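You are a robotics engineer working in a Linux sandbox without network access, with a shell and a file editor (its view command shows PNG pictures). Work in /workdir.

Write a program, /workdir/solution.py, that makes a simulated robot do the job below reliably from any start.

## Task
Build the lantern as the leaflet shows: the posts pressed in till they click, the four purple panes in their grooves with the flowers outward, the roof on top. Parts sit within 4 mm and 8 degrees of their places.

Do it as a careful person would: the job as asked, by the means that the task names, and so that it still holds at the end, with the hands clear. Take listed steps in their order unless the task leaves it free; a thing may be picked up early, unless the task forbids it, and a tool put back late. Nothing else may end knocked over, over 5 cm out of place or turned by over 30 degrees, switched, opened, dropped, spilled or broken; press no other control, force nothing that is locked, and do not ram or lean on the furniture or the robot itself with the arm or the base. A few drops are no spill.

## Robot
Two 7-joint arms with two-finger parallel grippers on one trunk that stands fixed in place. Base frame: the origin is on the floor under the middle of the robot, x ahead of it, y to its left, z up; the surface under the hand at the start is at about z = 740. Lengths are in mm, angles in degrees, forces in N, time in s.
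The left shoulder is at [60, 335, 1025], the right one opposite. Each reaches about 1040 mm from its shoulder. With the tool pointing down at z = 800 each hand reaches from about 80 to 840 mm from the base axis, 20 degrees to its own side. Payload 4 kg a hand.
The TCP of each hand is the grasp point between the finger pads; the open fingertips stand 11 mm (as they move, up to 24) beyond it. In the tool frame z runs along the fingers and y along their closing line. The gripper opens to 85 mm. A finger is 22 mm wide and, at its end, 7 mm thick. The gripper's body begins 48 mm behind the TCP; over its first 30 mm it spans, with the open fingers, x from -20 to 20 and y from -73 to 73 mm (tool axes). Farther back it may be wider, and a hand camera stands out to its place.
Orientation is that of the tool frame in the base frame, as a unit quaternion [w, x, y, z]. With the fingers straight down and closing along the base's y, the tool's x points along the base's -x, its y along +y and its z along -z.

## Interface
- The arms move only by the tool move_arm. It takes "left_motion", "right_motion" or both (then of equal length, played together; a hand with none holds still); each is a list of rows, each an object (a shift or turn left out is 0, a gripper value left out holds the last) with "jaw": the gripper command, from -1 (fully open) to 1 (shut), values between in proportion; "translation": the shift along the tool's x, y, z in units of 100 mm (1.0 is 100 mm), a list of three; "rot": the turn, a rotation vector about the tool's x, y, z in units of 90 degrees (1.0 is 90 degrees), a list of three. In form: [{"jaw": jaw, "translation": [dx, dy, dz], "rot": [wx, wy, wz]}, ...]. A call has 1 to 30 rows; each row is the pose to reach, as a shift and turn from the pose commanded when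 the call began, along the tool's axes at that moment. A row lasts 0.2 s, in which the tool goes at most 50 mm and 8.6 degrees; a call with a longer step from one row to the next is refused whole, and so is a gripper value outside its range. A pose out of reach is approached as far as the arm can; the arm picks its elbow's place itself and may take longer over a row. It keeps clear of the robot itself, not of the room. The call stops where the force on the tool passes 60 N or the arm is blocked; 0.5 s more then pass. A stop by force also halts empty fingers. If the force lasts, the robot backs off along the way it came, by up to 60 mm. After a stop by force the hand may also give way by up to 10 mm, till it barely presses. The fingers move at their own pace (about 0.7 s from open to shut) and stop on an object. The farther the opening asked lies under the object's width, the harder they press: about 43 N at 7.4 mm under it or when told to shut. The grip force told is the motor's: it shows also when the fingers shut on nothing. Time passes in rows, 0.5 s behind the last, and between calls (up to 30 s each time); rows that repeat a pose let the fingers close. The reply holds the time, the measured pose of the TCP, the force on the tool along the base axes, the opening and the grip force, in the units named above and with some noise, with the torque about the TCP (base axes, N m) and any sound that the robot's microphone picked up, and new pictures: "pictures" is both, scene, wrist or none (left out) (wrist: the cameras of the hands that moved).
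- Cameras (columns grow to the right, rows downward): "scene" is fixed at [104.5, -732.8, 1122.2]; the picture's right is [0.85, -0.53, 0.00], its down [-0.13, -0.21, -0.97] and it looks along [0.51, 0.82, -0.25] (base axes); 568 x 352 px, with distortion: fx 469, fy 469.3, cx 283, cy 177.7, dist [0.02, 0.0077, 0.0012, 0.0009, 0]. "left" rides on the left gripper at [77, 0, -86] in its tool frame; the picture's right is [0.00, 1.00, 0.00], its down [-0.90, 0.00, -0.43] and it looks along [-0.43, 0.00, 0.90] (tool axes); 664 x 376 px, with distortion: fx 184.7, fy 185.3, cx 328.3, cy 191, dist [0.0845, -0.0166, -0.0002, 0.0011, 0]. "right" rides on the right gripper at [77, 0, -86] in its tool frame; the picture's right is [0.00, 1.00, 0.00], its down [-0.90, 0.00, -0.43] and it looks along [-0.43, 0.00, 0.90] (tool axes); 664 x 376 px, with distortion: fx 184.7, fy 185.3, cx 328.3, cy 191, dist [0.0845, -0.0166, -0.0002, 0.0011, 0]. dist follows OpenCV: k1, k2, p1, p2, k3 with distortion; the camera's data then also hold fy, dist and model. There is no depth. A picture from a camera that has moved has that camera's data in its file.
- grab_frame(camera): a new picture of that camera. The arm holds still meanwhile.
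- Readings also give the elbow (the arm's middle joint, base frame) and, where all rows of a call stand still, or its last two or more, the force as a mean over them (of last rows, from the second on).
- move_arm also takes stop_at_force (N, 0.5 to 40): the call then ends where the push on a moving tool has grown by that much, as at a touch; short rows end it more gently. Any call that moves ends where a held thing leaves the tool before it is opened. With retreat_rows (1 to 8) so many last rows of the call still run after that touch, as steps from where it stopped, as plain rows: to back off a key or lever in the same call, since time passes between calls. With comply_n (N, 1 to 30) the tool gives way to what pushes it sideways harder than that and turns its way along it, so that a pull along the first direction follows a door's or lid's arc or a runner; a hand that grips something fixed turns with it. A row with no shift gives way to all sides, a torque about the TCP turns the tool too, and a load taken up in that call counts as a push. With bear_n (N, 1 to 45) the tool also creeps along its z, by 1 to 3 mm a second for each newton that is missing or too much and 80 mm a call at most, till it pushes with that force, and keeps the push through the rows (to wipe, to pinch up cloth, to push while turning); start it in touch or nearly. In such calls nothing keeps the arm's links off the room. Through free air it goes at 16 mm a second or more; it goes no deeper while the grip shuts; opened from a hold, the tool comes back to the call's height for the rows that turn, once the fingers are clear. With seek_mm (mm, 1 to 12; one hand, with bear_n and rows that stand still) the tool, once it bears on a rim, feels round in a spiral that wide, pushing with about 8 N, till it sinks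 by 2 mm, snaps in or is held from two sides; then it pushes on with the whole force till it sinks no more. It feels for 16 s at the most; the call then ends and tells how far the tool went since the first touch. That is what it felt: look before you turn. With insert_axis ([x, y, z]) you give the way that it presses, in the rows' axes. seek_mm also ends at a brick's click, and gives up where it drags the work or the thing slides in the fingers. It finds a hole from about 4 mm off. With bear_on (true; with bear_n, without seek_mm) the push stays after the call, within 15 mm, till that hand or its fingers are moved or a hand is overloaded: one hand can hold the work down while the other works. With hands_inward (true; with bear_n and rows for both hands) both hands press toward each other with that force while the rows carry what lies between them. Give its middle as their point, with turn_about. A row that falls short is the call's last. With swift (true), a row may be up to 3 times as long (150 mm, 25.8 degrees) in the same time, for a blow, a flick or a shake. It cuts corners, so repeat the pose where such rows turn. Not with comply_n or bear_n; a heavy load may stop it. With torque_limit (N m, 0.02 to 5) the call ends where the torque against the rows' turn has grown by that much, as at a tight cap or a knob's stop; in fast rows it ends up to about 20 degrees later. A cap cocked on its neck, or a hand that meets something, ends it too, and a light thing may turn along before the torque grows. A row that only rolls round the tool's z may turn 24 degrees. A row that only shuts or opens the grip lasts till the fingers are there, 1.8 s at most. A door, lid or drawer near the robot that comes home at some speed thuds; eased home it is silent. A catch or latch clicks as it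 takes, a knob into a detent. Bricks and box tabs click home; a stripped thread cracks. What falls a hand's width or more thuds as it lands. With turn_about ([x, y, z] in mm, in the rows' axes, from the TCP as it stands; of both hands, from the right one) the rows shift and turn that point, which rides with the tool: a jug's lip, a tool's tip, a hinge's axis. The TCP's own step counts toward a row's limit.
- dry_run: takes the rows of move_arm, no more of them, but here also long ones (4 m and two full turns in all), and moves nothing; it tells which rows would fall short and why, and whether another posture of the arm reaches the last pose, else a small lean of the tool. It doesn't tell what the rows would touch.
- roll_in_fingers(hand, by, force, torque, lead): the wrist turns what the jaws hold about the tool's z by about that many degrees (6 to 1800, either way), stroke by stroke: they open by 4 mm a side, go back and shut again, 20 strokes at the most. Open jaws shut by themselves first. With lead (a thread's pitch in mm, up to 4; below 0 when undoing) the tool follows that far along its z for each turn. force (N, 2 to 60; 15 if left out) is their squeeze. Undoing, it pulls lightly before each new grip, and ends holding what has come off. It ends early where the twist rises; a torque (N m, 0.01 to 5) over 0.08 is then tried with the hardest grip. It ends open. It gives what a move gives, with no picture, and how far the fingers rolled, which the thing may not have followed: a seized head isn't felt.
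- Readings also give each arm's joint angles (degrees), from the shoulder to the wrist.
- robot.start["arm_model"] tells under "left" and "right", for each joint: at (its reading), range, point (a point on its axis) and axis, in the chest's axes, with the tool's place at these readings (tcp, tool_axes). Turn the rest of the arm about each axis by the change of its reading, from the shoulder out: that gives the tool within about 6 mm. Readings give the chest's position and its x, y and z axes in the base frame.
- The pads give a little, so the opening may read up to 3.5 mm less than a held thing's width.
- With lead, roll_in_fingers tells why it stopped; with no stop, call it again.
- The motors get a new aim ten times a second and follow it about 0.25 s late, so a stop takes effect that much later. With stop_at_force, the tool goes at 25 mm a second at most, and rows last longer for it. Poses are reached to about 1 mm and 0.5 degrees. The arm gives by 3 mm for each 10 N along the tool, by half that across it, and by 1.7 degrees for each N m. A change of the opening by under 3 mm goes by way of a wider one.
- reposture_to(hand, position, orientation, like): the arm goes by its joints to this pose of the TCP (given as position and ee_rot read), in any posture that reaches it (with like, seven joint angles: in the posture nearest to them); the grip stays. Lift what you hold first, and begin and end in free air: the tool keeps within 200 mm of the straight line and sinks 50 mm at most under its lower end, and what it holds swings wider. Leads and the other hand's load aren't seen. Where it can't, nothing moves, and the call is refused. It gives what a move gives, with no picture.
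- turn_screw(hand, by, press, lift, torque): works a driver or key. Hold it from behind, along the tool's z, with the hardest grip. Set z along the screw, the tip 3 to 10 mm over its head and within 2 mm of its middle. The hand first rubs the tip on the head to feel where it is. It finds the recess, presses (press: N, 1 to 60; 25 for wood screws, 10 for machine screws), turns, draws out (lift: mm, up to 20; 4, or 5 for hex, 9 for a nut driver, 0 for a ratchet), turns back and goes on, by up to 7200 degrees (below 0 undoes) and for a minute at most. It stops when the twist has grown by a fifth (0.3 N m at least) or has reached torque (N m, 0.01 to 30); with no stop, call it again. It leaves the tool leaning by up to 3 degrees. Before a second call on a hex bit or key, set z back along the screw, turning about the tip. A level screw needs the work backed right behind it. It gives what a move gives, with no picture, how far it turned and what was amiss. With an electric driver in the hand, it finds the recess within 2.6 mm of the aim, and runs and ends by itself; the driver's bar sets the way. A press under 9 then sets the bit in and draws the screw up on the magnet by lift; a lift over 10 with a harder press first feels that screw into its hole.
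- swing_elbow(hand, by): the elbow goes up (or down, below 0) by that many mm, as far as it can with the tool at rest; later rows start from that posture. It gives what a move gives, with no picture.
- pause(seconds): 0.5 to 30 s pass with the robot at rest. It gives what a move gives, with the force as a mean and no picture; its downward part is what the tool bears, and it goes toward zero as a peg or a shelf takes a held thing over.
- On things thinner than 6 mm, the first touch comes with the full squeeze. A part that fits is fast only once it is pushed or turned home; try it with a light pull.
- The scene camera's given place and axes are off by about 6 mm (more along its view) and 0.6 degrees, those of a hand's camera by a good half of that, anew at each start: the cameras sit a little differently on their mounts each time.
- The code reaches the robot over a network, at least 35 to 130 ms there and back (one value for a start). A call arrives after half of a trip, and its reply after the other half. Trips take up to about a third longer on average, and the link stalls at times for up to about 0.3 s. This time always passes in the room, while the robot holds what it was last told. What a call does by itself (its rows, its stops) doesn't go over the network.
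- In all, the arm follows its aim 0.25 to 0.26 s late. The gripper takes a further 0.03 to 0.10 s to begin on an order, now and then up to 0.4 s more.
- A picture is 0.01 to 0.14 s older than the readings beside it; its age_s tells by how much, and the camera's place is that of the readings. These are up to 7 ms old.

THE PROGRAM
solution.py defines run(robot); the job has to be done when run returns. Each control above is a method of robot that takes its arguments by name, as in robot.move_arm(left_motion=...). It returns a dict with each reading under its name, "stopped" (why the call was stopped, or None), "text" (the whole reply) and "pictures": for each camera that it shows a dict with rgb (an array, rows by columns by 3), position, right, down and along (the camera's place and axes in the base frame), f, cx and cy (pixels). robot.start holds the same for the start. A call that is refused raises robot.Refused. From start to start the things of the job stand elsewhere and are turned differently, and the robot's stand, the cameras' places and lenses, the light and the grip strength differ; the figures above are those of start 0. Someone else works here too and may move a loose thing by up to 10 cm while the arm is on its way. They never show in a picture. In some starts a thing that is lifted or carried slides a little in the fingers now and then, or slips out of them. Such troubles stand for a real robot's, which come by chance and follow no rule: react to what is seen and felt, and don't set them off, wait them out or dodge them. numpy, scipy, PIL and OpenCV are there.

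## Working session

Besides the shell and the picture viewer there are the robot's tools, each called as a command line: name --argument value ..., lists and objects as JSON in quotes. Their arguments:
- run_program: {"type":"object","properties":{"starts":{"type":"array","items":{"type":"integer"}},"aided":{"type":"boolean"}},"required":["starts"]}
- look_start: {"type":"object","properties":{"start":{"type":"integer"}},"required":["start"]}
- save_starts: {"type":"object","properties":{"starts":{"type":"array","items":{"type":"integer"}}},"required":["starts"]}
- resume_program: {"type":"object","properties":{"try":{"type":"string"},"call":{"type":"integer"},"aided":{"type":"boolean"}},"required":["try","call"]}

Start 0 reads:
time: 0.0
left_position: [522.9, 147.8, 1008.6]
left_ee_rot: [0.0, 0.0, 1.0, 0.0]
left_force: [0.3, -0.3, 0.3]
left_torque: [0.0, 0.04, 0.02]
left_width: 85.2
left_gripper_force: 0.0
left_joint angles: [-1.1, 32.6, -39.1, 76.4, 20.3, 77.9, 142.3]
left_elbow: [284.8, 340.1, 1384.3]
right_position: [487.4, -241.0, 991.6]
right_ee_rot: [0.001, 0.0, 1.0, 0.0]
right_force: [-0.7, -0.8, -0.2]
right_torque: [0.01, -0.03, -0.01]
right_width: 85.3
right_gripper_force: 0.0
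right_joint angles: [-27.4, 33.5, -63.4, 90.6, 30.7, 75.1, 139.7]
right_elbow: [257.8, -444.9, 1381.5]
chest position: [0.1, 0.1, 1024.8]
chest axes: [[1.0, 0.0, 0.0], [0.0, 1.0, 0.0], [0.0, 0.0, 1.0]]
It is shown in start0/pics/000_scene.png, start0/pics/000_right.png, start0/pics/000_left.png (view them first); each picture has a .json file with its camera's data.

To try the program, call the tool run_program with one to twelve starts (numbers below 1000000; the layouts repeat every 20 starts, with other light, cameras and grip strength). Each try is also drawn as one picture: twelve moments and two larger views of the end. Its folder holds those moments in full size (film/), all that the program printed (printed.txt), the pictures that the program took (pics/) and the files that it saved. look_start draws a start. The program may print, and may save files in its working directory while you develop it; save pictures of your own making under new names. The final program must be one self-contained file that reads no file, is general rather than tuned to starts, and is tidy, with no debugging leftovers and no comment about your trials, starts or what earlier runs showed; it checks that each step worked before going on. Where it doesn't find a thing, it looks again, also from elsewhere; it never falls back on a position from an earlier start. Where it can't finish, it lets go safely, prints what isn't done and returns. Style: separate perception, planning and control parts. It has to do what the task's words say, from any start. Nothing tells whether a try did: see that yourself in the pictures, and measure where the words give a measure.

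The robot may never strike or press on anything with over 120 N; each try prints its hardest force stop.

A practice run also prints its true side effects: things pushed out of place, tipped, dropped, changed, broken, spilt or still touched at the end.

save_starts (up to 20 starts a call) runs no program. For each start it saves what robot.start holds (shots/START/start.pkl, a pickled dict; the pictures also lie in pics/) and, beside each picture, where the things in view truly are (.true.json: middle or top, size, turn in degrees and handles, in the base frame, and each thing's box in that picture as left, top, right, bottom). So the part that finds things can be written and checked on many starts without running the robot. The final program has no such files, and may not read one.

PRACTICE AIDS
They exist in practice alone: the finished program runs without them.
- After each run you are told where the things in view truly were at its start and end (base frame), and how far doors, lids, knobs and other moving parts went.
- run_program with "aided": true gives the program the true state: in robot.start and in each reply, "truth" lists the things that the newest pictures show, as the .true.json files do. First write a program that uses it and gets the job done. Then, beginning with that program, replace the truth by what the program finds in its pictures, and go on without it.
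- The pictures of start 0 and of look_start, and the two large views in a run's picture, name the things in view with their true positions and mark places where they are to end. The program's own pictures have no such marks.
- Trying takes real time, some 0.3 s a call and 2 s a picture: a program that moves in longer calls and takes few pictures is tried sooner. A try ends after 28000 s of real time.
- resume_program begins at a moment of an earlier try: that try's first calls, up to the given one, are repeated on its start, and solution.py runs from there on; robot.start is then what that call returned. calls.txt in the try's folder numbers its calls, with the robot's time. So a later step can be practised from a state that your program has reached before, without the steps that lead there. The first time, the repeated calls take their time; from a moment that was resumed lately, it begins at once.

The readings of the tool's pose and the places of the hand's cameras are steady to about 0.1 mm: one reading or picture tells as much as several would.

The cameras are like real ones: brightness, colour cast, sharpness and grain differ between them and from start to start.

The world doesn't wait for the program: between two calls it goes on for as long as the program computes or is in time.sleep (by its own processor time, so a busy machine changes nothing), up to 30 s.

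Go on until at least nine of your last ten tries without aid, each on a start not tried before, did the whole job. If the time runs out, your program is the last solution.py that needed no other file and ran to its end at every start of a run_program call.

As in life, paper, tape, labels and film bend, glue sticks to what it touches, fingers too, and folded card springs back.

```bash
cd /workdir; ls -laR . | head -50; for f in start0/pics/*.json; do echo $f; cat $f; echo; done; nproc; free -g; python3 -c "import cv2, scipy, numpy; print(cv2.__version__, scipy.__version__, numpy.__version__)"; pip list 2>/dev/null
```

```text
.:
total 16
drwxr-xr-x  4 agent agent 4096 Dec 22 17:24 .
drwxr-xr-x 22 root  root  4096 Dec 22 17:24 ..
drwxr-xr-x  2 agent agent 4096 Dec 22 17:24 pics
drwxr-xr-x  3 agent agent 4096 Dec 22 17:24 start0

./pics:
total 8
drwxr-xr-x 2 agent agent 4096 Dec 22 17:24 .
drwxr-xr-x 4 agent agent 4096 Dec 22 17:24 ..

./start0:
total 12
drwxr-xr-x 3 agent agent 4096 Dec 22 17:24 .
drwxr-xr-x 4 agent agent 4096 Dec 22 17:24 ..
drwxr-xr-x 2 agent agent 4096 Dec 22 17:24 pics

./start0/pics:
total 972
drwxr-xr-x 2 agent agent   4096 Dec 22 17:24 .
drwxr-xr-x 3 agent agent   4096 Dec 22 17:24 ..
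-rw-r--r-- 1 agent agent    274 Jan  1  1970 000_left.json
-rw-r--r-- 1 agent agent 334520 Jan  1  1970 000_left.png
-rw-r--r-- 1 agent agent    271 Jan  1  1970 000_right.json
-rw-r--r-- 1 agent agent 328718 Jan  1  1970 000_right.png
-rw-r--r-- 1 agent agent    271 Jan  1  1970 000_scene.json
-rw-r--r-- 1 agent agent 306700 Jan  1  1970 000_scene.png
start0/pics/000_left.json
{"position": [445.9, 147.5, 1094.7], "right": [-0.0006, 1.0, -0.0006], "down": [0.9027, 0.0007, 0.4303], "along": [0.4303, -0.0002, -0.9027], "f": 184.7, "cx": 328.3, "cy": 191.0, "fy": 185.3, "dist": [0.0845, -0.0166, -0.0002, 0.0011, 0], "model": "radial", "age_s": 0.043}
start0/pics/000_right.json
{"position": [410.2, -241.4, 1077.9], "right": [-0.0, 1.0, 0.0004], "down": [0.9021, -0.0001, 0.4314], "along": [0.4314, 0.0002, -0.9021], "f": 184.7, "cx": 328.3, "cy": 191.0, "fy": 185.3, "dist": [0.0845, -0.0166, -0.0002, 0.0011, 0], "model": "radial", "age_s": 0.031}
start0/pics/000_scene.json
{"position": [104.5, -732.8, 1122.2], "right": [0.8495, -0.5276, 0.0], "down": [-0.1316, -0.2118, -0.9684], "along": [0.511, 0.8226, -0.2494], "f": 469.0, "cx": 283.0, "cy": 177.7, "fy": 469.3, "dist": [0.02, 0.0077, 0.0012, 0.0009, 0], "model": "radial", "age_s": 0.064}
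2
               total        used        free      shared  buff/cache   available
Mem:               3           0           3           0           0           3
Swap:              0           0           0
4.12.0 1.16.1 2.3.5
```

View /workdir/start0/pics/000_scene.png

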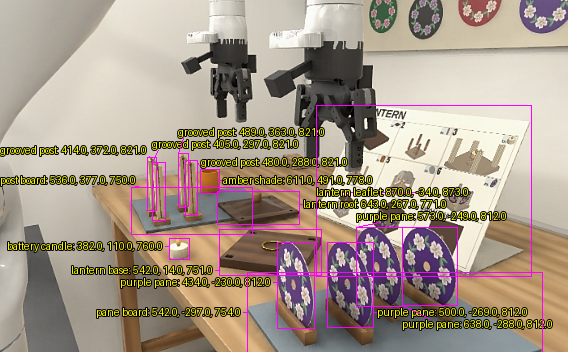

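View /workdir/start0/pics/000_right.png

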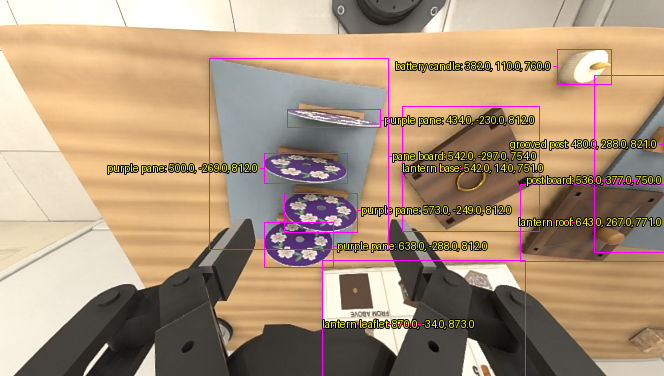

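View /workdir/start0/pics/000_left.png

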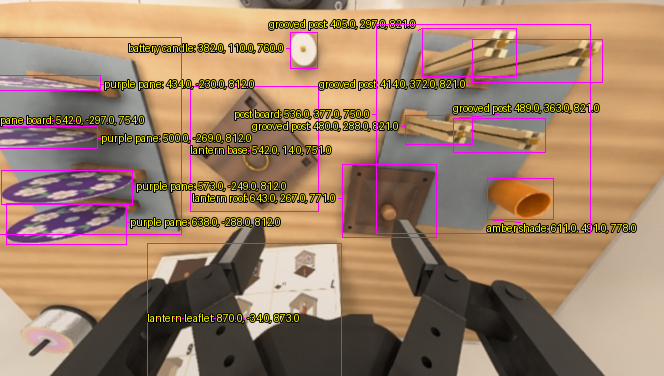

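save_starts --starts '[0,1,2,3,4,5,6,7,8,9,10,11,12,13,14,15,16,17,18,19]'

```text
shots/0: start.pkl, pics/000_scene.true.json, pics/000_right.true.json, pics/000_left.true.json
shots/1: start.pkl, pics/000_scene.true.json, pics/000_right.true.json, pics/000_left.true.json
shots/2: start.pkl, pics/000_scene.true.json, pics/000_right.true.json, pics/000_left.true.json
shots/3: start.pkl, pics/000_scene.true.json, pics/000_right.true.json, pics/000_left.true.json
shots/4: start.pkl, pics/000_scene.true.json, pics/000_right.true.json, pics/000_left.true.json
shots/5: start.pkl, pics/000_scene.true.json, pics/000_right.true.json, pics/000_left.true.json
shots/6: start.pkl, pics/000_scene.true.json, pics/000_right.true.json, pics/000_left.true.json
shots/7: start.pkl, pics/000_scene.true.json, pics/000_right.true.json, pics/000_left.true.json
shots/8: start.pkl, pics/000_scene.true.json, pics/000_right.true.json, pics/000_left.true.json
shots/9: start.pkl, pics/000_scene.true.json, pics/000_right.true.json, pics/000_left.true.json
shots/10: start.pkl, pics/000_scene.true.json, pics/000_right.true.json, pics/000_left.true.json
shots/11: start.pkl, pics/000_scene.true.json, pics/000_right.true.json, pics/000_left.true.json
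shots/12: start.pkl, pics/000_scene.true.json, pics/000_right.true.json, pics/000_left.true.json
shots/13: start.pkl, pics/000_scene.true.json, pics/000_right.true.json, pics/000_left.true.json
shots/14: start.pkl, pics/000_scene.true.json, pics/000_right.true.json, pics/000_left.true.json
shots/15: start.pkl, pics/000_scene.true.json, pics/000_right.true.json, pics/000_left.true.json
shots/16: start.pkl, pics/000_scene.true.json, pics/000_right.true.json, pics/000_left.true.json
shots/17: start.pkl, pics/000_scene.true.json, pics/000_right.true.json, pics/000_left.true.json
shots/18: start.pkl, pics/000_scene.true.json, pics/000_right.true.json, pics/000_left.true.json
shots/19: start.pkl, pics/000_scene.true.json, pics/000_right.true.json, pics/000_left.true.json
```

look_start --start 1

```text
time: 0.0
left_position: [446.2, 111.0, 1072.8]
left_ee_rot: [0.0, 0.0, 1.0, 0.0]
left_force: [0.0, 0.7, 0.7]
left_torque: [0.03, 0.0, -0.02]
left_width: 85.2
left_gripper_force: 0.0
left_joint angles: [11.8, 20.5, -26.1, 78.6, 8.9, 83.0, 142.4]
left_elbow: [203.9, 304.3, 1419.2]
right_position: [500.6, -211.5, 1017.7]
right_ee_rot: [0.0, 0.0, 1.0, 0.0]
right_force: [0.1, -0.2, -0.4]
right_torque: [0.0, 0.0, 0.01]
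right_width: 85.1
right_gripper_force: 0.1
right_joint angles: [-18.7, 31.4, -55.5, 83.6, 26.0, 78.6, 142.1]
right_elbow: [261.1, -400.7, 1391.0]
chest position: [0.3, -0.0, 1024.8]
chest axes: [[1.0, 0.0004, 0.0], [-0.0004, 1.0, 0.0], [0.0, 0.0, 1.0]]
pictures: runs/002_start1/pics/000_scene.png, runs/002_start1/pics/000_right.png, runs/002_start1/pics/000_left.png
```

```bash
cd /workdir; ls -R shots/0 runs; cat shots/0/pics/000_left.true.json; echo; cat shots/0/pics/000_scene.true.json; python3 -c "
import pickle
s=pickle.load(open('shots/0/start.pkl','rb'))
for k,v in s.items():
    if k=='pictures':
        for c,p in v.items(): print(c,{a:(b if a!='rgb' else b.shape) for a,b in p.items()})
    else: print(k,v)
"
```

```text
runs:
002_start1

runs/002_start1:
pics

runs/002_start1/pics:
000_left.json
000_left.png
000_right.json
000_right.png
000_scene.json
000_scene.png

shots/0:
pics
start.pkl

shots/0/pics:
000_left.json
000_left.png
000_left.true.json
000_right.json
000_right.png
000_right.true.json
000_scene.json
000_scene.png
000_scene.true.json
{"time_s": 0.0, "things": [{"name": "lantern base", "centre": [542.0, 14.0, 751.0], "size": [160.0, 160.0, 23.0], "yaw": -49.0, "tilt": 0, "foot_top_z": [740.0, 763.0], "box": [190, 86, 318, 211]}, {"name": "battery candle", "centre": [382.0, 110.0, 760.0], "size": [37.0, 37.0, 40.0], "yaw": -68.0, "tilt": 0, "foot_top_z": [740.0, 780.0], "box": [290, 32, 317, 68]}, {"name": "amber shade", "centre": [611.0, 491.0, 778.0], "size": [53.0, 52.0, 60.0], "yaw": 146.0, "tilt": 0, "foot_top_z": [748.0, 808.0], "box": [487, 178, 553, 219]}, {"name": "purple pane", "centre": [434.0, -230.0, 812.0], "size": [120.0, 120.0, 1.0], "yaw": -98.0, "tilt": 90, "foot_top_z": [750.0, 874.0], "box": [-18, 75, 100, 90]}, {"name": "purple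 pane", "centre": [500.0, -269.0, 812.0], "size": [120.0, 120.0, 1.0], "yaw": -98.0, "tilt": 90, "foot_top_z": [750.0, 874.0], "box": [-19, 126, 97, 148]}, {"name": "purple pane", "centre": [573.0, -249.0, 812.0], "size": [120.0, 120.0, 1.0], "yaw": -98.0, "tilt": 90, "foot_top_z": [750.0, 874.0], "box": [1, 170, 132, 204]}, {"name": "purple pane", "centre": [638.0, -288.0, 812.0], "size": [120.0, 120.0, 1.0], "yaw": -98.0, "tilt": 90, "foot_top_z": [750.0, 874.0], "box": [6, 203, 126, 244]}, {"name": "lantern roof", "centre": [643.0, 267.0, 771.0], "size": [160.0, 160.0, 46.0], "yaw": -5.0, "tilt": 0, "foot_top_z": [748.0, 794.0], "box": [342, 164, 436, 237]}, {"name": "grooved post", "centre": [414.0, 372.0, 821.0], "size": [18.0, 18.0, 143.0], "yaw": -97.0, "tilt": 0, "foot_top_z": [750.0, 892.0], "box": [472, 39, 602, 82]}, {"name": "grooved post", "centre": [405.0, 297.0, 821.0], "size": [18.0, 18.0, 143.0], "yaw": -97.0, "tilt": 0, "foot_top_z": [750.0, 892.0], "box": [422, 28, 516, 76]}, {"name": "grooved post", "centre": [489.0, 363.0, 821.0], "size": [18.0, 18.0, 143.0], "yaw": -97.0, "tilt": 0, "foot_top_z": [750.0, 892.0], "box": [453, 118, 545, 152]}, {"name": "grooved post", "centre": [480.0, 288.0, 821.0], "size": [18.0, 18.0, 143.0], "yaw": -97.0, "tilt": 0, "foot_top_z": [750.0, 892.0], "box": [405, 115, 472, 144]}, {"name": "pane board", "centre": [542.0, -297.0, 754.0], "size": [260.0, 320.0, 28.0], "yaw": -98.0, "tilt": 0, "foot_top_z": [740.0, 768.0], "box": [-19, 37, 181, 234]}, {"name": "post board", "centre": [536.0, 377.0, 750.0], "size": [260.0, 320.0, 21.0], "yaw": -97.0, "tilt": 0, "foot_top_z": [740.0, 761.0], "box": [376, 24, 590, 233]}, {"name": "lantern leaflet", "centre": [870.0, -34.0, 873.0], "size": [420.0, 193.0, 265.0], "yaw": -85.0,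 "tilt": 0, "foot_top_z": [740.0, 1005.0], "box": [147, 243, 341, 388]}]}
{"time_s": 0.0, "things": [{"name": "lantern base", "centre": [542.0, 14.0, 751.0], "size": [160.0, 160.0, 23.0], "yaw": -49.0, "tilt": 0, "foot_top_z": [740.0, 763.0], "box": [219, 229, 321, 275]}, {"name": "battery candle", "centre": [382.0, 110.0, 760.0], "size": [37.0, 37.0, 40.0], "yaw": -68.0, "tilt": 0, "foot_top_z": [740.0, 780.0], "box": [169, 238, 189, 259]}, {"name": "amber shade", "centre": [611.0, 491.0, 778.0], "size": [53.0, 52.0, 60.0], "yaw": 146.0, "tilt": 0, "foot_top_z": [748.0, 808.0], "box": [200, 169, 219, 193]}, {"name": "purple pane", "centre": [434.0, -230.0, 812.0], "size": [120.0, 120.0, 1.0], "yaw": -98.0, "tilt": 90, "foot_top_z": [750.0, 874.0], "box": [277, 242, 314, 328]}, {"name": "purple pane", "centre": [500.0, -269.0, 812.0], "size": [120.0, 120.0, 1.0], "yaw": -98.0, "tilt": 90, "foot_top_z": [750.0, 874.0], "box": [327, 242, 373, 327]}, {"name": "purple pane", "centre": [573.0, -249.0, 812.0], "size": [120.0, 120.0, 1.0], "yaw": -98.0, "tilt": 90, "foot_top_z": [750.0, 874.0], "box": [356, 227, 402, 306]}, {"name": "purple pane", "centre": [638.0, -288.0, 812.0], "size": [120.0, 120.0, 1.0], "yaw": -98.0, "tilt": 90, "foot_top_z": [750.0, 874.0], "box": [402, 227, 457, 305]}, {"name": "lantern roof", "centre": [643.0, 267.0, 771.0], "size": [160.0, 160.0, 46.0], "yaw": -5.0, "tilt": 0, "foot_top_z": [748.0, 794.0], "box": [217, 191, 299, 224]}, {"name": "grooved post", "centre": [414.0, 372.0, 821.0], "size": [18.0, 18.0, 143.0], "yaw": -97.0, "tilt": 0, "foot_top_z": [750.0, 892.0], "box": [147, 157, 156, 210]}, {"name": "grooved post", "centre": [405.0, 297.0, 821.0], "size": [18.0, 18.0, 143.0], "yaw": -97.0, "tilt": 0, "foot_top_z": [750.0, 892.0], "box":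 [152, 162, 165, 220]}, {"name": "grooved post", "centre": [489.0, 363.0, 821.0], "size": [18.0, 18.0, 143.0], "yaw": -97.0, "tilt": 0, "foot_top_z": [750.0, 892.0], "box": [178, 153, 188, 206]}, {"name": "grooved post", "centre": [480.0, 288.0, 821.0], "size": [18.0, 18.0, 143.0], "yaw": -97.0, "tilt": 0, "foot_top_z": [750.0, 892.0], "box": [185, 160, 197, 215]}, {"name": "pane board", "centre": [542.0, -297.0, 754.0], "size": [260.0, 320.0, 28.0], "yaw": -98.0, "tilt": 0, "foot_top_z": [740.0, 768.0], "box": [247, 272, 542, 358]}, {"name": "post board", "centre": [536.0, 377.0, 750.0], "size": [260.0, 320.0, 21.0], "yaw": -97.0, "tilt": 0, "foot_top_z": [740.0, 761.0], "box": [131, 187, 252, 234]}, {"name": "lantern leaflet", "centre": [870.0, -34.0, 873.0], "size": [420.0, 193.0, 265.0], "yaw": -85.0, "tilt": 0, "foot_top_z": [740.0, 1005.0], "box": [316, 105, 531, 276]}]}stopped None
text time: 0.0
left_position: [522.9, 147.8, 1008.6]
left_ee_rot: [0.0, 0.0, 1.0, 0.0]
left_force: [0.3, -0.3, 0.3]
left_torque: [0.0, 0.04, 0.02]
left_width: 85.2
left_gripper_force: 0.0
left_joint angles: [-1.1, 32.6, -39.1, 76.4, 20.3, 77.9, 142.3]
left_elbow: [284.8, 340.1, 1384.3]
right_position: [487.4, -241.0, 991.6]
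right_ee_rot: [0.001, 0.0, 1.0, 0.0]
right_force: [-0.7, -0.8, -0.2]
right_torque: [0.01, -0.03, -0.01]
right_width: 85.3
right_gripper_force: 0.0
right_joint angles: [-27.4, 33.5, -63.4, 90.6, 30.7, 75.1, 139.7]
right_elbow: [257.8, -444.9, 1381.5]
chest position: [0.1, 0.1, 1024.8]
chest axes: [[1.0, 0.0, 0.0], [0.0, 1.0, 0.0], [0.0, 0.0, 1.0]]
time 0.0
left_position [522.9, 147.8, 1008.6]
left_ee_rot [0.0, 0.0, 1.0, 0.0]
left_force [0.3, -0.3, 0.3]
left_torque [0.0, 0.04, 0.02]
left_width 85.2
left_gripper_force 0.0
left_joint angles [-1.1, 32.6, -39.1, 76.4, 20.3, 77.9, 142.3]
left_elbow [284.8, 340.1, 1384.3]
right_position [487.4, -241.0, 991.6]
right_ee_rot [0.001, 0.0, 1.0, 0.0]
right_force [-0.7, -0.8, -0.2]
right_torque [0.01, -0.03, -0.01]
right_width 85.3
right_gripper_force 0.0
right_joint angles [-27.4, 33.5, -63.4, 90.6, 30.7, 75.1, 139.7]
right_elbow [257.8, -444.9, 1381.5]
chest position [0.1, 0.1, 1024.8]
chest axes [[1.0, 0.0, 0.0], [0.0, 1.0, 0.0], [0.0, 0.0, 1.0]]
scene {'position': array([ 104.5, -732.8, 1122.2]), 'right': array([ 0.8495, -0.5276,  0.    ]), 'down': array([-0.1316, -0.2118, -0.9684]), 'along': array([ 0.511 ,  0.8226, -0.2494]), 'f': 469.0, 'cx': 283.0, 'cy': 177.7, 'fy': 469.3, 'dist': array([0.02  , 0.0077, 0.0012, 0.0009, 0.    ]), 'model': 'radial', 'age_s': 0.064, 'rgb': (352, 568, 3)}
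right {'position': array([ 410.2, -241.4, 1077.9]), 'right': array([-0.e+00,  1.e+00,  4.e-04]), 'down': array([ 9.021e-01, -1.000e-04,  4.314e-01]), 'along': array([ 4.314e-01,  2.000e-04, -9.021e-01]), 'f': 184.7, 'cx': 328.3, 'cy': 191.0, 'fy': 185.3, 'dist': array([ 0.0845, -0.0166, -0.0002,  0.0011,  0.    ]), 'model': 'radial', 'age_s': 0.031, 'rgb': (376, 664, 3)}
left {'position': array([ 445.9,  147.5, 1094.7]), 'right': array([-6.e-04,  1.e+00, -6.e-04]), 'down': array([9.027e-01, 7.000e-04, 4.303e-01]), 'along': array([ 4.303e-01, -2.000e-04, -9.027e-01]), 'f': 184.7, 'cx': 328.3, 'cy': 191.0, 'fy': 185.3, 'dist': array([ 0.0845, -0.0166, -0.0002,  0.0011,  0.    ]), 'model': 'radial', 'age_s': 0.043, 'rgb': (376, 664, 3)}
arm_model {'left': {'at': [-1.1, 32.58, -39.05, 76.43, 20.3, 77.92, 142.32], 'range': [[-175.0, 175.0], [-126.0, 126.0], [-175.0, 175.0], [2.0, 145.0], [-175.0, 175.0], [-117.0, 117.0], [-175.0, 175.0]], 'point': [[60.0, 330.0, -128.4], [59.9, 335.4, 0.0], [173.0, 343.9, 177.3], [283.0, 341.1, 356.7], [441.0, 211.5, 315.4], [522.9, 148.0, 293.2], [522.9, 147.8, 125.8]], 'axis': [[0.0, 0.0, -1.0], [-0.0191, 0.9998, 0.0], [0.5384, 0.0103, 0.8426], [0.5159, 0.7866, -0.3393], [0.774, -0.5978, -0.2088], [0.6112, 0.7914, 0.0001], [0.0004, -0.0002, -1.0]], 'slides': [False, False, False, False, False, False, False], 'tcp': [522.9, 147.8, -16.3], 'tool_axes': [[-1.0, -0.0001, -0.0004], [-0.0001, 1.0, -0.0002], [0.0004, -0.0002, -1.0]]}, 'right': {'at': [-27.39, 33.52, -63.35, 90.6, 30.73, 75.06, 139.72], 'range': [[-175.0, 175.0], [-126.0, 126.0], [-175.0, 175.0], [2.0, 145.0], [-175.0, 175.0], [-117.0, 117.0], [-175.0, 175.0]], 'point': [[60.0, -330.0, -128.4], [57.5, -334.8, 0.0], [157.8, -393.9, 175.4], [258.0, -442.6, 353.9], [408.9, -307.8, 303.6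], [487.0, -241.5, 276.5], [487.1, -241.3, 109.0]], 'axis': [[0.0, 0.0, 1.0], [0.46, 0.8879, 0.0], [-0.4904, 0.254, -0.8337], [-0.4553, 0.741, 0.4936], [-0.738, -0.6242, 0.2564], [-0.6459, 0.7634, -0.0003], [-0.0012, -0.0007, 1.0]], 'slides': [False, False, False, False, False, False, False], 'tcp': [487.3, -241.2, -33.0], 'tool_axes': [[-1.0, 0.0008, -0.0012], [0.0008, 1.0, 0.0007], [0.0012, 0.0007, -1.0]]}}
```

View /workdir/runs/002_start1/pics/000_scene.png

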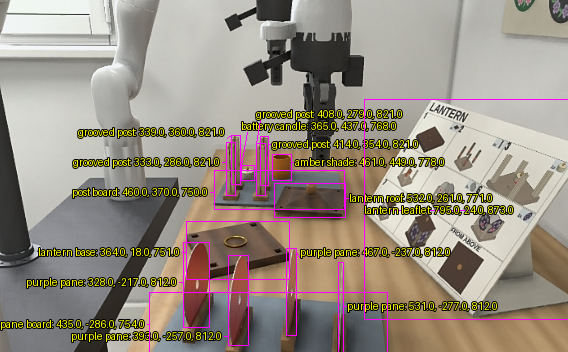

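```bash
cd /workdir; mkdir -p v; cat > mont.py <<'E'
import sys,cv2,numpy as np
def mont(files,cols,out,scale=1):
    ims=[cv2.imread(f) if isinstance(f,str) else f for f in files]
    ims=[cv2.resize(i,None,fx=scale,fy=scale,interpolation=cv2.INTER_CUBIC if scale>1 else cv2.INTER_AREA) for i in ims]
    h=max(i.shape[0] for i in ims);w=max(i.shape[1] for i in ims)
    rows=(len(ims)+cols-1)//cols
    M=np.zeros((rows*h,cols*w,3),np.uint8)
    for k,i in enumerate(ims):
        M[k//cols*h:k//cols*h+i.shape[0],k%cols*w:k%cols*w+i.shape[1]]=i
    cv2.imwrite(out,M)
if __name__=='__main__':
    mont(sys.argv[4:],int(sys.argv[2]),sys.argv[1],float(sys.argv[3]))
E
python3 mont.py v/a.png 3 1 $(for i in 0 1 2 3 4 5 6 7 8 9 10 11; do echo shots/$i/pics/000_scene.png; done)
python3 mont.py v/b.png 3 1 $(for i in 12 13 14 15 16 17 18 19; do echo shots/$i/pics/000_scene.png; done)
python3 - <<'E'
import json,pickle
for i in range(20):
    d={}
    for c in ['scene','left','right']:
        for t in json.load(open(f'shots/{i}/pics/000_{c}.true.json'))['things']:
            d[(t['name'],tuple(t['centre']))]=t
    s=pickle.load(open(f'shots/{i}/start.pkl','rb'))
    print(i,s['left_position'],s['right_position'],s['pictures']['scene']['position'], s['chest position'])
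    names=sorted(set(k[0] for k in d))
    for n in names:
        print('    ',n,[ (tuple(int(x) for x in t['centre']),int(t['yaw'])) for k,t in d.items() if k[0]==n], [t['size'] for k,t in d.items() if k[0]==n][0])
E
```

```text
0 [522.9, 147.8, 1008.6] [487.4, -241.0, 991.6] [ 104.5 -732.8 1122.2] [0.1, 0.1, 1024.8]
     amber shade [((611, 491, 778), 146)] [53.0, 52.0, 60.0]
     battery candle [((382, 110, 760), -68)] [37.0, 37.0, 40.0]
     grooved post [((414, 372, 821), -97), ((405, 297, 821), -97), ((489, 363, 821), -97), ((480, 288, 821), -97)] [18.0, 18.0, 143.0]
     lantern base [((542, 14, 751), -49)] [160.0, 160.0, 23.0]
     lantern leaflet [((870, -34, 873), -85)] [420.0, 193.0, 265.0]
     lantern roof [((643, 267, 771), -5)] [160.0, 160.0, 46.0]
     pane board [((542, -297, 754), -98)] [260.0, 320.0, 28.0]
     post board [((536, 377, 750), -97)] [260.0, 320.0, 21.0]
     purple pane [((434, -230, 812), -98), ((500, -269, 812), -98), ((573, -249, 812), -98), ((638, -288, 812), -98)] [120.0, 120.0, 1.0]
1 [446.2, 111.0, 1072.8] [500.6, -211.5, 1017.7] [ 438.1 -822.4 1190.5] [0.3, -0.0, 1024.8]
     amber shade [((461, 449, 778), 25)] [53.0, 52.0, 60.0]
     battery candle [((365, 437, 768), -61)] [37.0, 37.0, 40.0]
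     grooved post [((339, 360, 821), -95), ((333, 286, 821), -95), ((414, 354, 821), -95), ((408, 279, 821), -95)] [18.0, 18.0, 143.0]
     lantern base [((364, 18, 751), -66)] [160.0, 160.0, 23.0]
     lantern leaflet [((795, 24, 873), -77)] [420.0, 193.0, 265.0]
     lantern roof [((532, 261, 771), -100)] [160.0, 160.0, 46.0]
     pane board [((435, -286, 754), -98)] [260.0, 320.0, 28.0]
     post board [((460, 370, 750), -95)] [260.0, 320.0, 21.0]
     purple pane [((328, -217, 812), -98), ((393, -257, 812), -98), ((467, -237, 812), -98), ((531, -277, 812), -98)] [120.0, 120.0, 1.0]
2 [455.6, 63.7, 1084.3] [485.7, -244.1, 996.3] [  59.9 -728.2 1108.5] [0.1, -0.0, 1024.7]
     amber shade [((670, 242, 778), -21)] [53.0, 52.0, 60.0]
     battery candle [((650, 141, 760), -113)] [37.0, 37.0, 40.0]
     grooved post [((484, 313, 821), -94), ((479, 238, 821), -94), ((559, 309, 821), -94), ((554, 234, 821), -94)] [18.0, 18.0, 143.0]
     lantern base [((603, -23, 751), 33)] [160.0, 160.0, 23.0]
     lantern roof [((715, 408, 771), -85)] [160.0, 160.0, 46.0]
     pane board [((596, -369, 754), -83)] [260.0, 320.0, 28.0]
     post board [((605, 326, 750), -94)] [260.0, 320.0, 21.0]
     purple pane [((475, -331, 812), -83), ((548, -352, 812), -83), ((614, -314, 812), -83), ((687, -336, 812), -83)] [120.0, 120.0, 1.0]
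3 [478.2, 258.0, 1037.1] [440.3, -131.7, 1061.6] [ 130.1 -985.  1227.4] [-0.1, 0.1, 1024.9]
     amber shade [((526, 673, 770), -167)] [53.0, 52.0, 60.0]
     battery candle [((488, 280, 760), 29)] [37.0, 37.0, 40.0]
     grooved post [((470, 440, 821), -90), ((470, 365, 821), -90), ((545, 440, 821), -90), ((545, 365, 821), -90)] [18.0, 18.0, 143.0]
     lantern base [((581, 117, 751), 48)] [160.0, 160.0, 23.0]
     lantern roof [((734, 497, 771), 152)] [160.0, 160.0, 46.0]
     pane board [((612, -202, 754), -100)] [260.0, 320.0, 28.0]
     post board [((590, 460, 750), -90)] [260.0, 320.0, 21.0]
     purple pane [((507, -129, 812), -100), ((571, -171, 812), -100), ((645, -154, 812), -100), ((709, -197, 812), -100)] [120.0, 120.0, 1.0]
4 [445.2, 114.9, 1078.7] [449.9, -305.1, 1036.7] [ 146.5 -746.  1199.4] [0.1, -0.0, 1024.9]
     amber shade [((625, 123, 778), 49)] [53.0, 52.0, 60.0]
     battery candle [((545, 453, 760), 22)] [37.0, 37.0, 40.0]
     grooved post [((467, 228, 821), -93), ((463, 153, 821), -93), ((541, 224, 821), -93), ((537, 149, 821), -93)] [18.0, 18.0, 143.0]
     lantern base [((515, -31, 751), -101)] [160.0, 160.0, 23.0]
     lantern roof [((707, 312, 771), 179)] [160.0, 160.0, 46.0]
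     pane board [((595, -335, 754), -105)] [260.0, 320.0, 28.0]
     post board [((588, 241, 750), -93)] [260.0, 320.0, 21.0]
     purple pane [((496, -255, 812), -105), ((556, -302, 812), -105), ((632, -290, 812), -105), ((692, -337, 812), -105)] [120.0, 120.0, 1.0]
5 [538.6, 72.2, 1034.1] [529.3, -409.3, 1048.4] [  150.2 -1153.4  1210.1] [-0.2, -0.0, 1024.8]
     amber shade [((448, 367, 778), 136)] [53.0, 52.0, 60.0]
     battery candle [((681, 411, 768), -70)] [37.0, 37.0, 40.0]
     grooved post [((470, 290, 821), -90), ((470, 215, 821), -90), ((545, 290, 821), -90), ((545, 215, 821), -90)] [18.0, 18.0, 143.0]
     lantern base [((518, -72, 751), 25)] [160.0, 160.0, 23.0]
     lantern leaflet [((921, 13, 873), -95)] [420.0, 193.0, 265.0]
     lantern roof [((665, 290, 771), -90)] [160.0, 160.0, 46.0]
     pane board [((606, -367, 754), -85)] [260.0, 320.0, 28.0]
     post board [((590, 310, 750), -90)] [260.0, 320.0, 21.0]
     purple pane [((486, -325, 812), -85), ((558, -348, 812), -85), ((625, -312, 812), -85), ((698, -336, 812), -85)] [120.0, 120.0, 1.0]
6 [526.0, 136.2, 1019.8] [493.1, -229.2, 1063.0] [-1029.1 -2216.8  1423.1] [0.0, -0.0, 1024.7]
     amber shade [((372, 555, 770), -67)] [53.0, 52.0, 60.0]
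     battery candle [((462, 487, 768), -98)] [37.0, 37.0, 40.0]
     grooved post [((314, 339, 821), -90), ((314, 264, 821), -90), ((389, 338, 821), -90), ((389, 263, 821), -90)] [18.0, 18.0, 143.0]
     lantern base [((425, 7, 751), -145)] [160.0, 160.0, 23.0]
     lantern leaflet [((796, 48, 873), -96)] [420.0, 193.0, 265.0]
     lantern roof [((525, 239, 771), -66)] [160.0, 160.0, 46.0]
     pane board [((467, -286, 754), -91)] [260.0, 320.0, 28.0]
     post board [((434, 358, 750), -90)] [260.0, 320.0, 21.0]
     purple pane [((352, -231, 812), -91), ((422, -262, 812), -91), ((492, -234, 812), -91), ((562, -265, 812), -91)] [120.0, 120.0, 1.0]
7 [431.2, 159.9, 1083.8] [500.9, -211.0, 1038.9] [ 334.2 -742.5 1079. ] [0.0, -0.1, 1024.9]
     amber shade [((533, 213, 775), -161)] [53.0, 52.0, 60.0]
     battery candle [((479, 530, 760), -148)] [37.0, 37.0, 40.0]
     grooved post [((370, 340, 821), -90), ((370, 265, 821), -90), ((445, 340, 821), -90), ((445, 265, 821), -90)] [18.0, 18.0, 143.0]
     lantern base [((471, 69, 751), 162)] [160.0, 160.0, 23.0]
     lantern leaflet [((811, -7, 873), -89)] [420.0, 193.0, 265.0]
     lantern roof [((630, 411, 771), 69)] [160.0, 160.0, 46.0]
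     pane board [((530, -229, 754), -89)] [260.0, 320.0, 28.0]
     post board [((490, 360, 750), -90)] [260.0, 320.0, 21.0]
     purple pane [((414, -180, 812), -89), ((484, -208, 812), -89), ((554, -177, 812), -89), ((624, -205, 812), -89)] [120.0, 120.0, 1.0]
8 [500.2, 212.3, 1000.7] [422.2, -182.6, 1070.8] [ 138.7 -690.3 1123.3] [0.0, -0.0, 1024.9]
     amber shade [((563, 175, 770), 16)] [53.0, 52.0, 60.0]
     battery candle [((387, 140, 760), -135)] [37.0, 37.0, 40.0]
     grooved post [((458, 354, 821), -89), ((459, 279, 821), -89), ((533, 355, 821), -89), ((534, 280, 821), -89)] [18.0, 18.0, 143.0]
     lantern base [((615, 2, 751), -76)] [160.0, 160.0, 23.0]
     lantern roof [((682, 375, 771), 77)] [160.0, 160.0, 46.0]
     pane board [((568, -260, 754), -85)] [260.0, 320.0, 28.0]
     post board [((578, 375, 750), -89)] [260.0, 320.0, 21.0]
     purple pane [((449, -218, 812), -85), ((521, -242, 812), -85), ((588, -206, 812), -85), ((660, -229, 812), -85)] [120.0, 120.0, 1.0]
9 [479.7, 255.2, 1078.7] [498.8, -216.1, 1049.4] [  82.2 -639.7 1152.5] [0.0, 0.3, 1024.8]
     amber shade [((261, 114, 770), -107)] [53.0, 52.0, 60.0]
     battery candle [((328, 570, 760), -106)] [37.0, 37.0, 40.0]
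     grooved post [((320, 340, 821), -90), ((320, 265, 821), -90), ((395, 340, 821), -90), ((395, 265, 821), -90)] [18.0, 18.0, 143.0]
     lantern base [((431, 86, 751), 123)] [160.0, 160.0, 23.0]
     lantern leaflet [((766, 27, 873), -93)] [420.0, 193.0, 265.0]
     lantern roof [((609, 372, 770), -172)] [160.0, 160.0, 46.0]
     pane board [((458, -198, 754), -83)] [260.0, 320.0, 28.0]
     post board [((440, 360, 750), -90)] [260.0, 320.0, 21.0]
     purple pane [((337, -160, 812), -83), ((410, -181, 812), -83), ((476, -143, 812), -83), ((549, -164, 812), -83)] [120.0, 120.0, 1.0]
10 [524.5, 142.3, 1008.0] [486.1, -243.1, 1053.2] [  95.7 -707.7 1236.2] [0.1, 0.0, 1024.8]
     amber shade [((602, 242, 778), 114)] [53.0, 52.0, 60.0]
     battery candle [((457, 496, 768), -90)] [37.0, 37.0, 40.0]
     grooved post [((463, 376, 821), -101), ((449, 302, 821), -101), ((537, 361, 821), -101), ((522, 288, 821), -101)] [18.0, 18.0, 143.0]
     lantern base [((635, 72, 751), -148)] [160.0, 160.0, 23.0]
     lantern roof [((719, 418, 771), 53)] [160.0, 160.0, 46.0]
     pane board [((617, -331, 754), -93)] [260.0, 320.0, 28.0]
     post board [((585, 372, 750), -101)] [260.0, 320.0, 21.0]
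     purple pane [((505, -273, 812), -93), ((573, -306, 812), -93), ((644, -280, 812), -93), ((713, -313, 812), -93)] [120.0, 120.0, 1.0]
11 [522.2, 150.3, 1022.8] [496.0, -222.0, 1013.6] [ 338.8 -735.1 1238.5] [0.1, 0.1, 1024.8]
     amber shade [((463, 222, 770), -22)] [53.0, 52.0, 60.0]
     battery candle [((558, 535, 768), -133)] [37.0, 37.0, 40.0]
     grooved post [((470, 390, 821), -90), ((470, 315, 821), -90), ((545, 390, 821), -90), ((545, 315, 821), -90)] [18.0, 18.0, 143.0]
     lantern base [((559, 46, 751), -148)] [160.0, 160.0, 23.0]
     lantern leaflet [((912, 175, 873), -89)] [420.0, 193.0, 265.0]
     lantern roof [((681, 346, 771), -53)] [160.0, 160.0, 46.0]
     pane board [((602, -268, 754), -98)] [260.0, 320.0, 28.0]
     post board [((590, 410, 750), -90)] [260.0, 320.0, 21.0]
     purple pane [((495, -200, 812), -98), ((560, -240, 812), -98), ((634, -220, 812), -98), ((699, -259, 812), -98)] [120.0, 120.0, 1.0]
12 [517.2, 167.7, 1000.6] [515.2, -356.6, 1033.0] [ 332.3 -839.4 1089.5] [-0.1, -0.0, 1024.8]
     amber shade [((243, 40, 770), -53)] [53.0, 52.0, 60.0]
     battery candle [((267, 529, 760), 47)] [37.0, 37.0, 40.0]
     grooved post [((270, 290, 821), -90), ((270, 215, 821), -90), ((345, 290, 821), -90), ((345, 215, 821), -90)] [18.0, 18.0, 143.0]
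     lantern base [((426, -14, 751), -144)] [160.0, 160.0, 23.0]
     lantern leaflet [((696, -134, 873), -83)] [420.0, 193.0, 265.0]
     lantern roof [((513, 345, 771), 41)] [160.0, 160.0, 46.0]
     pane board [((401, -303, 754), -90)] [260.0, 320.0, 28.0]
     post board [((390, 310, 750), -90)] [260.0, 320.0, 21.0]
     purple pane [((285, -250, 812), -90), ((355, -280, 812), -90), ((425, -250, 812), -90), ((495, -281, 812), -90)] [120.0, 120.0, 1.0]
13 [514.9, 173.8, 1025.2] [525.0, -372.2, 1015.1] [  121.7 -1119.5  1319.6] [-0.1, -0.0, 1024.7]
     amber shade [((445, 370, 778), 22)] [53.0, 52.0, 60.0]
     battery candle [((375, 432, 768), 140)] [37.0, 37.0, 40.0]
     grooved post [((384, 292, 821), -82), ((395, 218, 821), -82), ((459, 302, 821), -82), ((469, 228, 821), -82)] [18.0, 18.0, 143.0]
     lantern base [((446, 46, 751), -150)] [160.0, 160.0, 23.0]
     lantern leaflet [((825, -23, 873), -86)] [420.0, 193.0, 265.0]
     lantern roof [((641, 356, 771), -89)] [160.0, 160.0, 46.0]
     pane board [((503, -331, 754), -87)] [260.0, 320.0, 28.0]
     post board [((500, 328, 750), -82)] [260.0, 320.0, 21.0]
     purple pane [((385, -285, 812), -87), ((457, -311, 812), -87), ((525, -277, 812), -87), ((597, -303, 812), -87)] [120.0, 120.0, 1.0]
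14 [376.0, 15.9, 1013.1] [511.1, -356.7, 1021.0] [  77.4 -796.3 1148. ] [0.1, -0.0, 1024.8]
     amber shade [((258, 103, 770), 22)] [53.0, 52.0, 60.0]
     battery candle [((244, 497, 760), -6)] [37.0, 37.0, 40.0]
     grooved post [((270, 290, 821), -90), ((270, 215, 821), -90), ((345, 290, 821), -90), ((345, 215, 821), -90)] [18.0, 18.0, 143.0]
     lantern base [((359, -71, 751), -15)] [160.0, 160.0, 23.0]
     lantern leaflet [((727, -93, 873), -81)] [420.0, 193.0, 265.0]
     lantern roof [((463, 419, 771), -174)] [160.0, 160.0, 46.0]
     pane board [((406, -322, 754), -91)] [260.0, 320.0, 28.0]
     post board [((390, 310, 750), -90)] [260.0, 320.0, 21.0]
     purple pane [((292, -267, 812), -91), ((362, -298, 812), -91), ((432, -270, 812), -91), ((502, -302, 812), -91)] [120.0, 120.0, 1.0]
15 [497.4, 218.5, 997.4] [416.1, -196.1, 1073.7] [  92.1 -974.9 1411.8] [0.1, -0.1, 1024.9]
     amber shade [((619, 560, 774), -43)] [53.0, 52.0, 60.0]
     battery candle [((543, 547, 765), -110)] [37.0, 37.0, 40.0]
     grooved post [((480, 386, 821), -90), ((481, 311, 821), -90), ((555, 386, 821), -90), ((556, 311, 821), -90)] [18.0, 18.0, 143.0]
     lantern base [((520, 10, 751), 75)] [160.0, 160.0, 23.0]
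     lantern roof [((684, 390, 771), -76)] [160.0, 160.0, 46.0]
     pane board [((585, -273, 754), -92)] [260.0, 320.0, 28.0]
     post board [((600, 407, 750), -90)] [260.0, 320.0, 21.0]
     purple pane [((472, -216, 812), -92), ((541, -249, 812), -92), ((612, -221, 812), -92), ((681, -254, 812), -92)] [120.0, 120.0, 1.0]
16 [516.8, 255.5, 1045.2] [418.6, -190.4, 1083.4] [  277.9 -1056.   1337. ] [0.1, -0.3, 1024.9]
     amber shade [((419, 526, 775), 56)] [53.0, 52.0, 60.0]
     battery candle [((617, 421, 768), 21)] [37.0, 37.0, 40.0]
     grooved post [((362, 351, 821), -85), ((369, 277, 821), -85), ((437, 359, 821), -85), ((444, 284, 821), -85)] [18.0, 18.0, 143.0]
     lantern base [((490, 63, 751), -177)] [160.0, 160.0, 23.0]
     lantern roof [((579, 257, 771), -97)] [160.0, 160.0, 46.0]
     pane board [((525, -248, 754), -92)] [260.0, 320.0, 28.0]
     post board [((480, 383, 750), -85)] [260.0, 320.0, 21.0]
     purple pane [((411, -193, 812), -92), ((480, -225, 812), -92), ((551, -197, 812), -92), ((620, -229, 812), -92)] [120.0, 120.0, 1.0]
17 [454.2, 70.6, 1065.2] [562.3, -496.7, 986.4] [  -56.8 -1185.8  1110.5] [-0.1, 0.1, 1024.8]
     amber shade [((509, 382, 778), 174)] [53.0, 52.0, 60.0]
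     battery candle [((406, -3, 760), 87)] [37.0, 37.0, 40.0]
     grooved post [((401, 237, 821), -91), ((400, 162, 821), -91), ((476, 236, 821), -91), ((475, 161, 821), -91)] [18.0, 18.0, 143.0]
     lantern base [((563, -118, 751), 74)] [160.0, 160.0, 23.0]
     lantern roof [((648, 306, 771), 74)] [160.0, 160.0, 46.0]
     pane board [((542, -427, 754), -99)] [260.0, 320.0, 28.0]
     post board [((521, 256, 750), -91)] [260.0, 320.0, 21.0]
     purple pane [((437, -356, 812), -99), ((501, -397, 812), -99), ((575, -379, 812), -99), ((639, -421, 812), -99)] [120.0, 120.0, 1.0]
18 [498.4, 217.0, 1029.6] [475.5, -263.3, 1049.3] [  24.9 -969.2 1390.2] [0.1, 0.0, 1024.6]
     amber shade [((551, 375, 778), 178)] [53.0, 52.0, 60.0]
     battery candle [((384, 57, 760), -93)] [37.0, 37.0, 40.0]
     grooved post [((450, 314, 821), -90), ((450, 239, 821), -90), ((525, 315, 821), -90), ((525, 240, 821), -90)] [18.0, 18.0, 143.0]
     lantern base [((538, 13, 751), -51)] [160.0, 160.0, 23.0]
     lantern roof [((687, 372, 771), -179)] [160.0, 160.0, 46.0]
     pane board [((555, -284, 754), -97)] [260.0, 320.0, 28.0]
     post board [((570, 335, 750), -90)] [260.0, 320.0, 21.0]
     purple pane [((446, -219, 812), -97), ((513, -257, 812), -97), ((586, -235, 812), -97), ((652, -273, 812), -97)] [120.0, 120.0, 1.0]
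19 [492.9, 228.4, 1047.0] [465.8, -280.6, 1087.4] [ 305.9 -711.5 1252.7] [0.1, -0.1, 1024.7]
     amber shade [((472, 495, 778), 111)] [53.0, 52.0, 60.0]
     battery candle [((308, 337, 760), 111)] [37.0, 37.0, 40.0]
     grooved post [((376, 351, 821), -90), ((376, 276, 821), -90), ((451, 351, 821), -90), ((451, 276, 821), -90)] [18.0, 18.0, 143.0]
     lantern base [((498, 32, 751), -147)] [160.0, 160.0, 23.0]
     lantern roof [((595, 345, 771), 103)] [160.0, 160.0, 46.0]
     pane board [((481, -261, 754), -90)] [260.0, 320.0, 28.0]
     post board [((496, 370, 750), -90)] [260.0, 320.0, 21.0]
     purple pane [((366, -209, 812), -90), ((436, -239, 812), -90), ((506, -209, 812), -90), ((576, -239, 812), -90)] [120.0, 120.0, 1.0]
```

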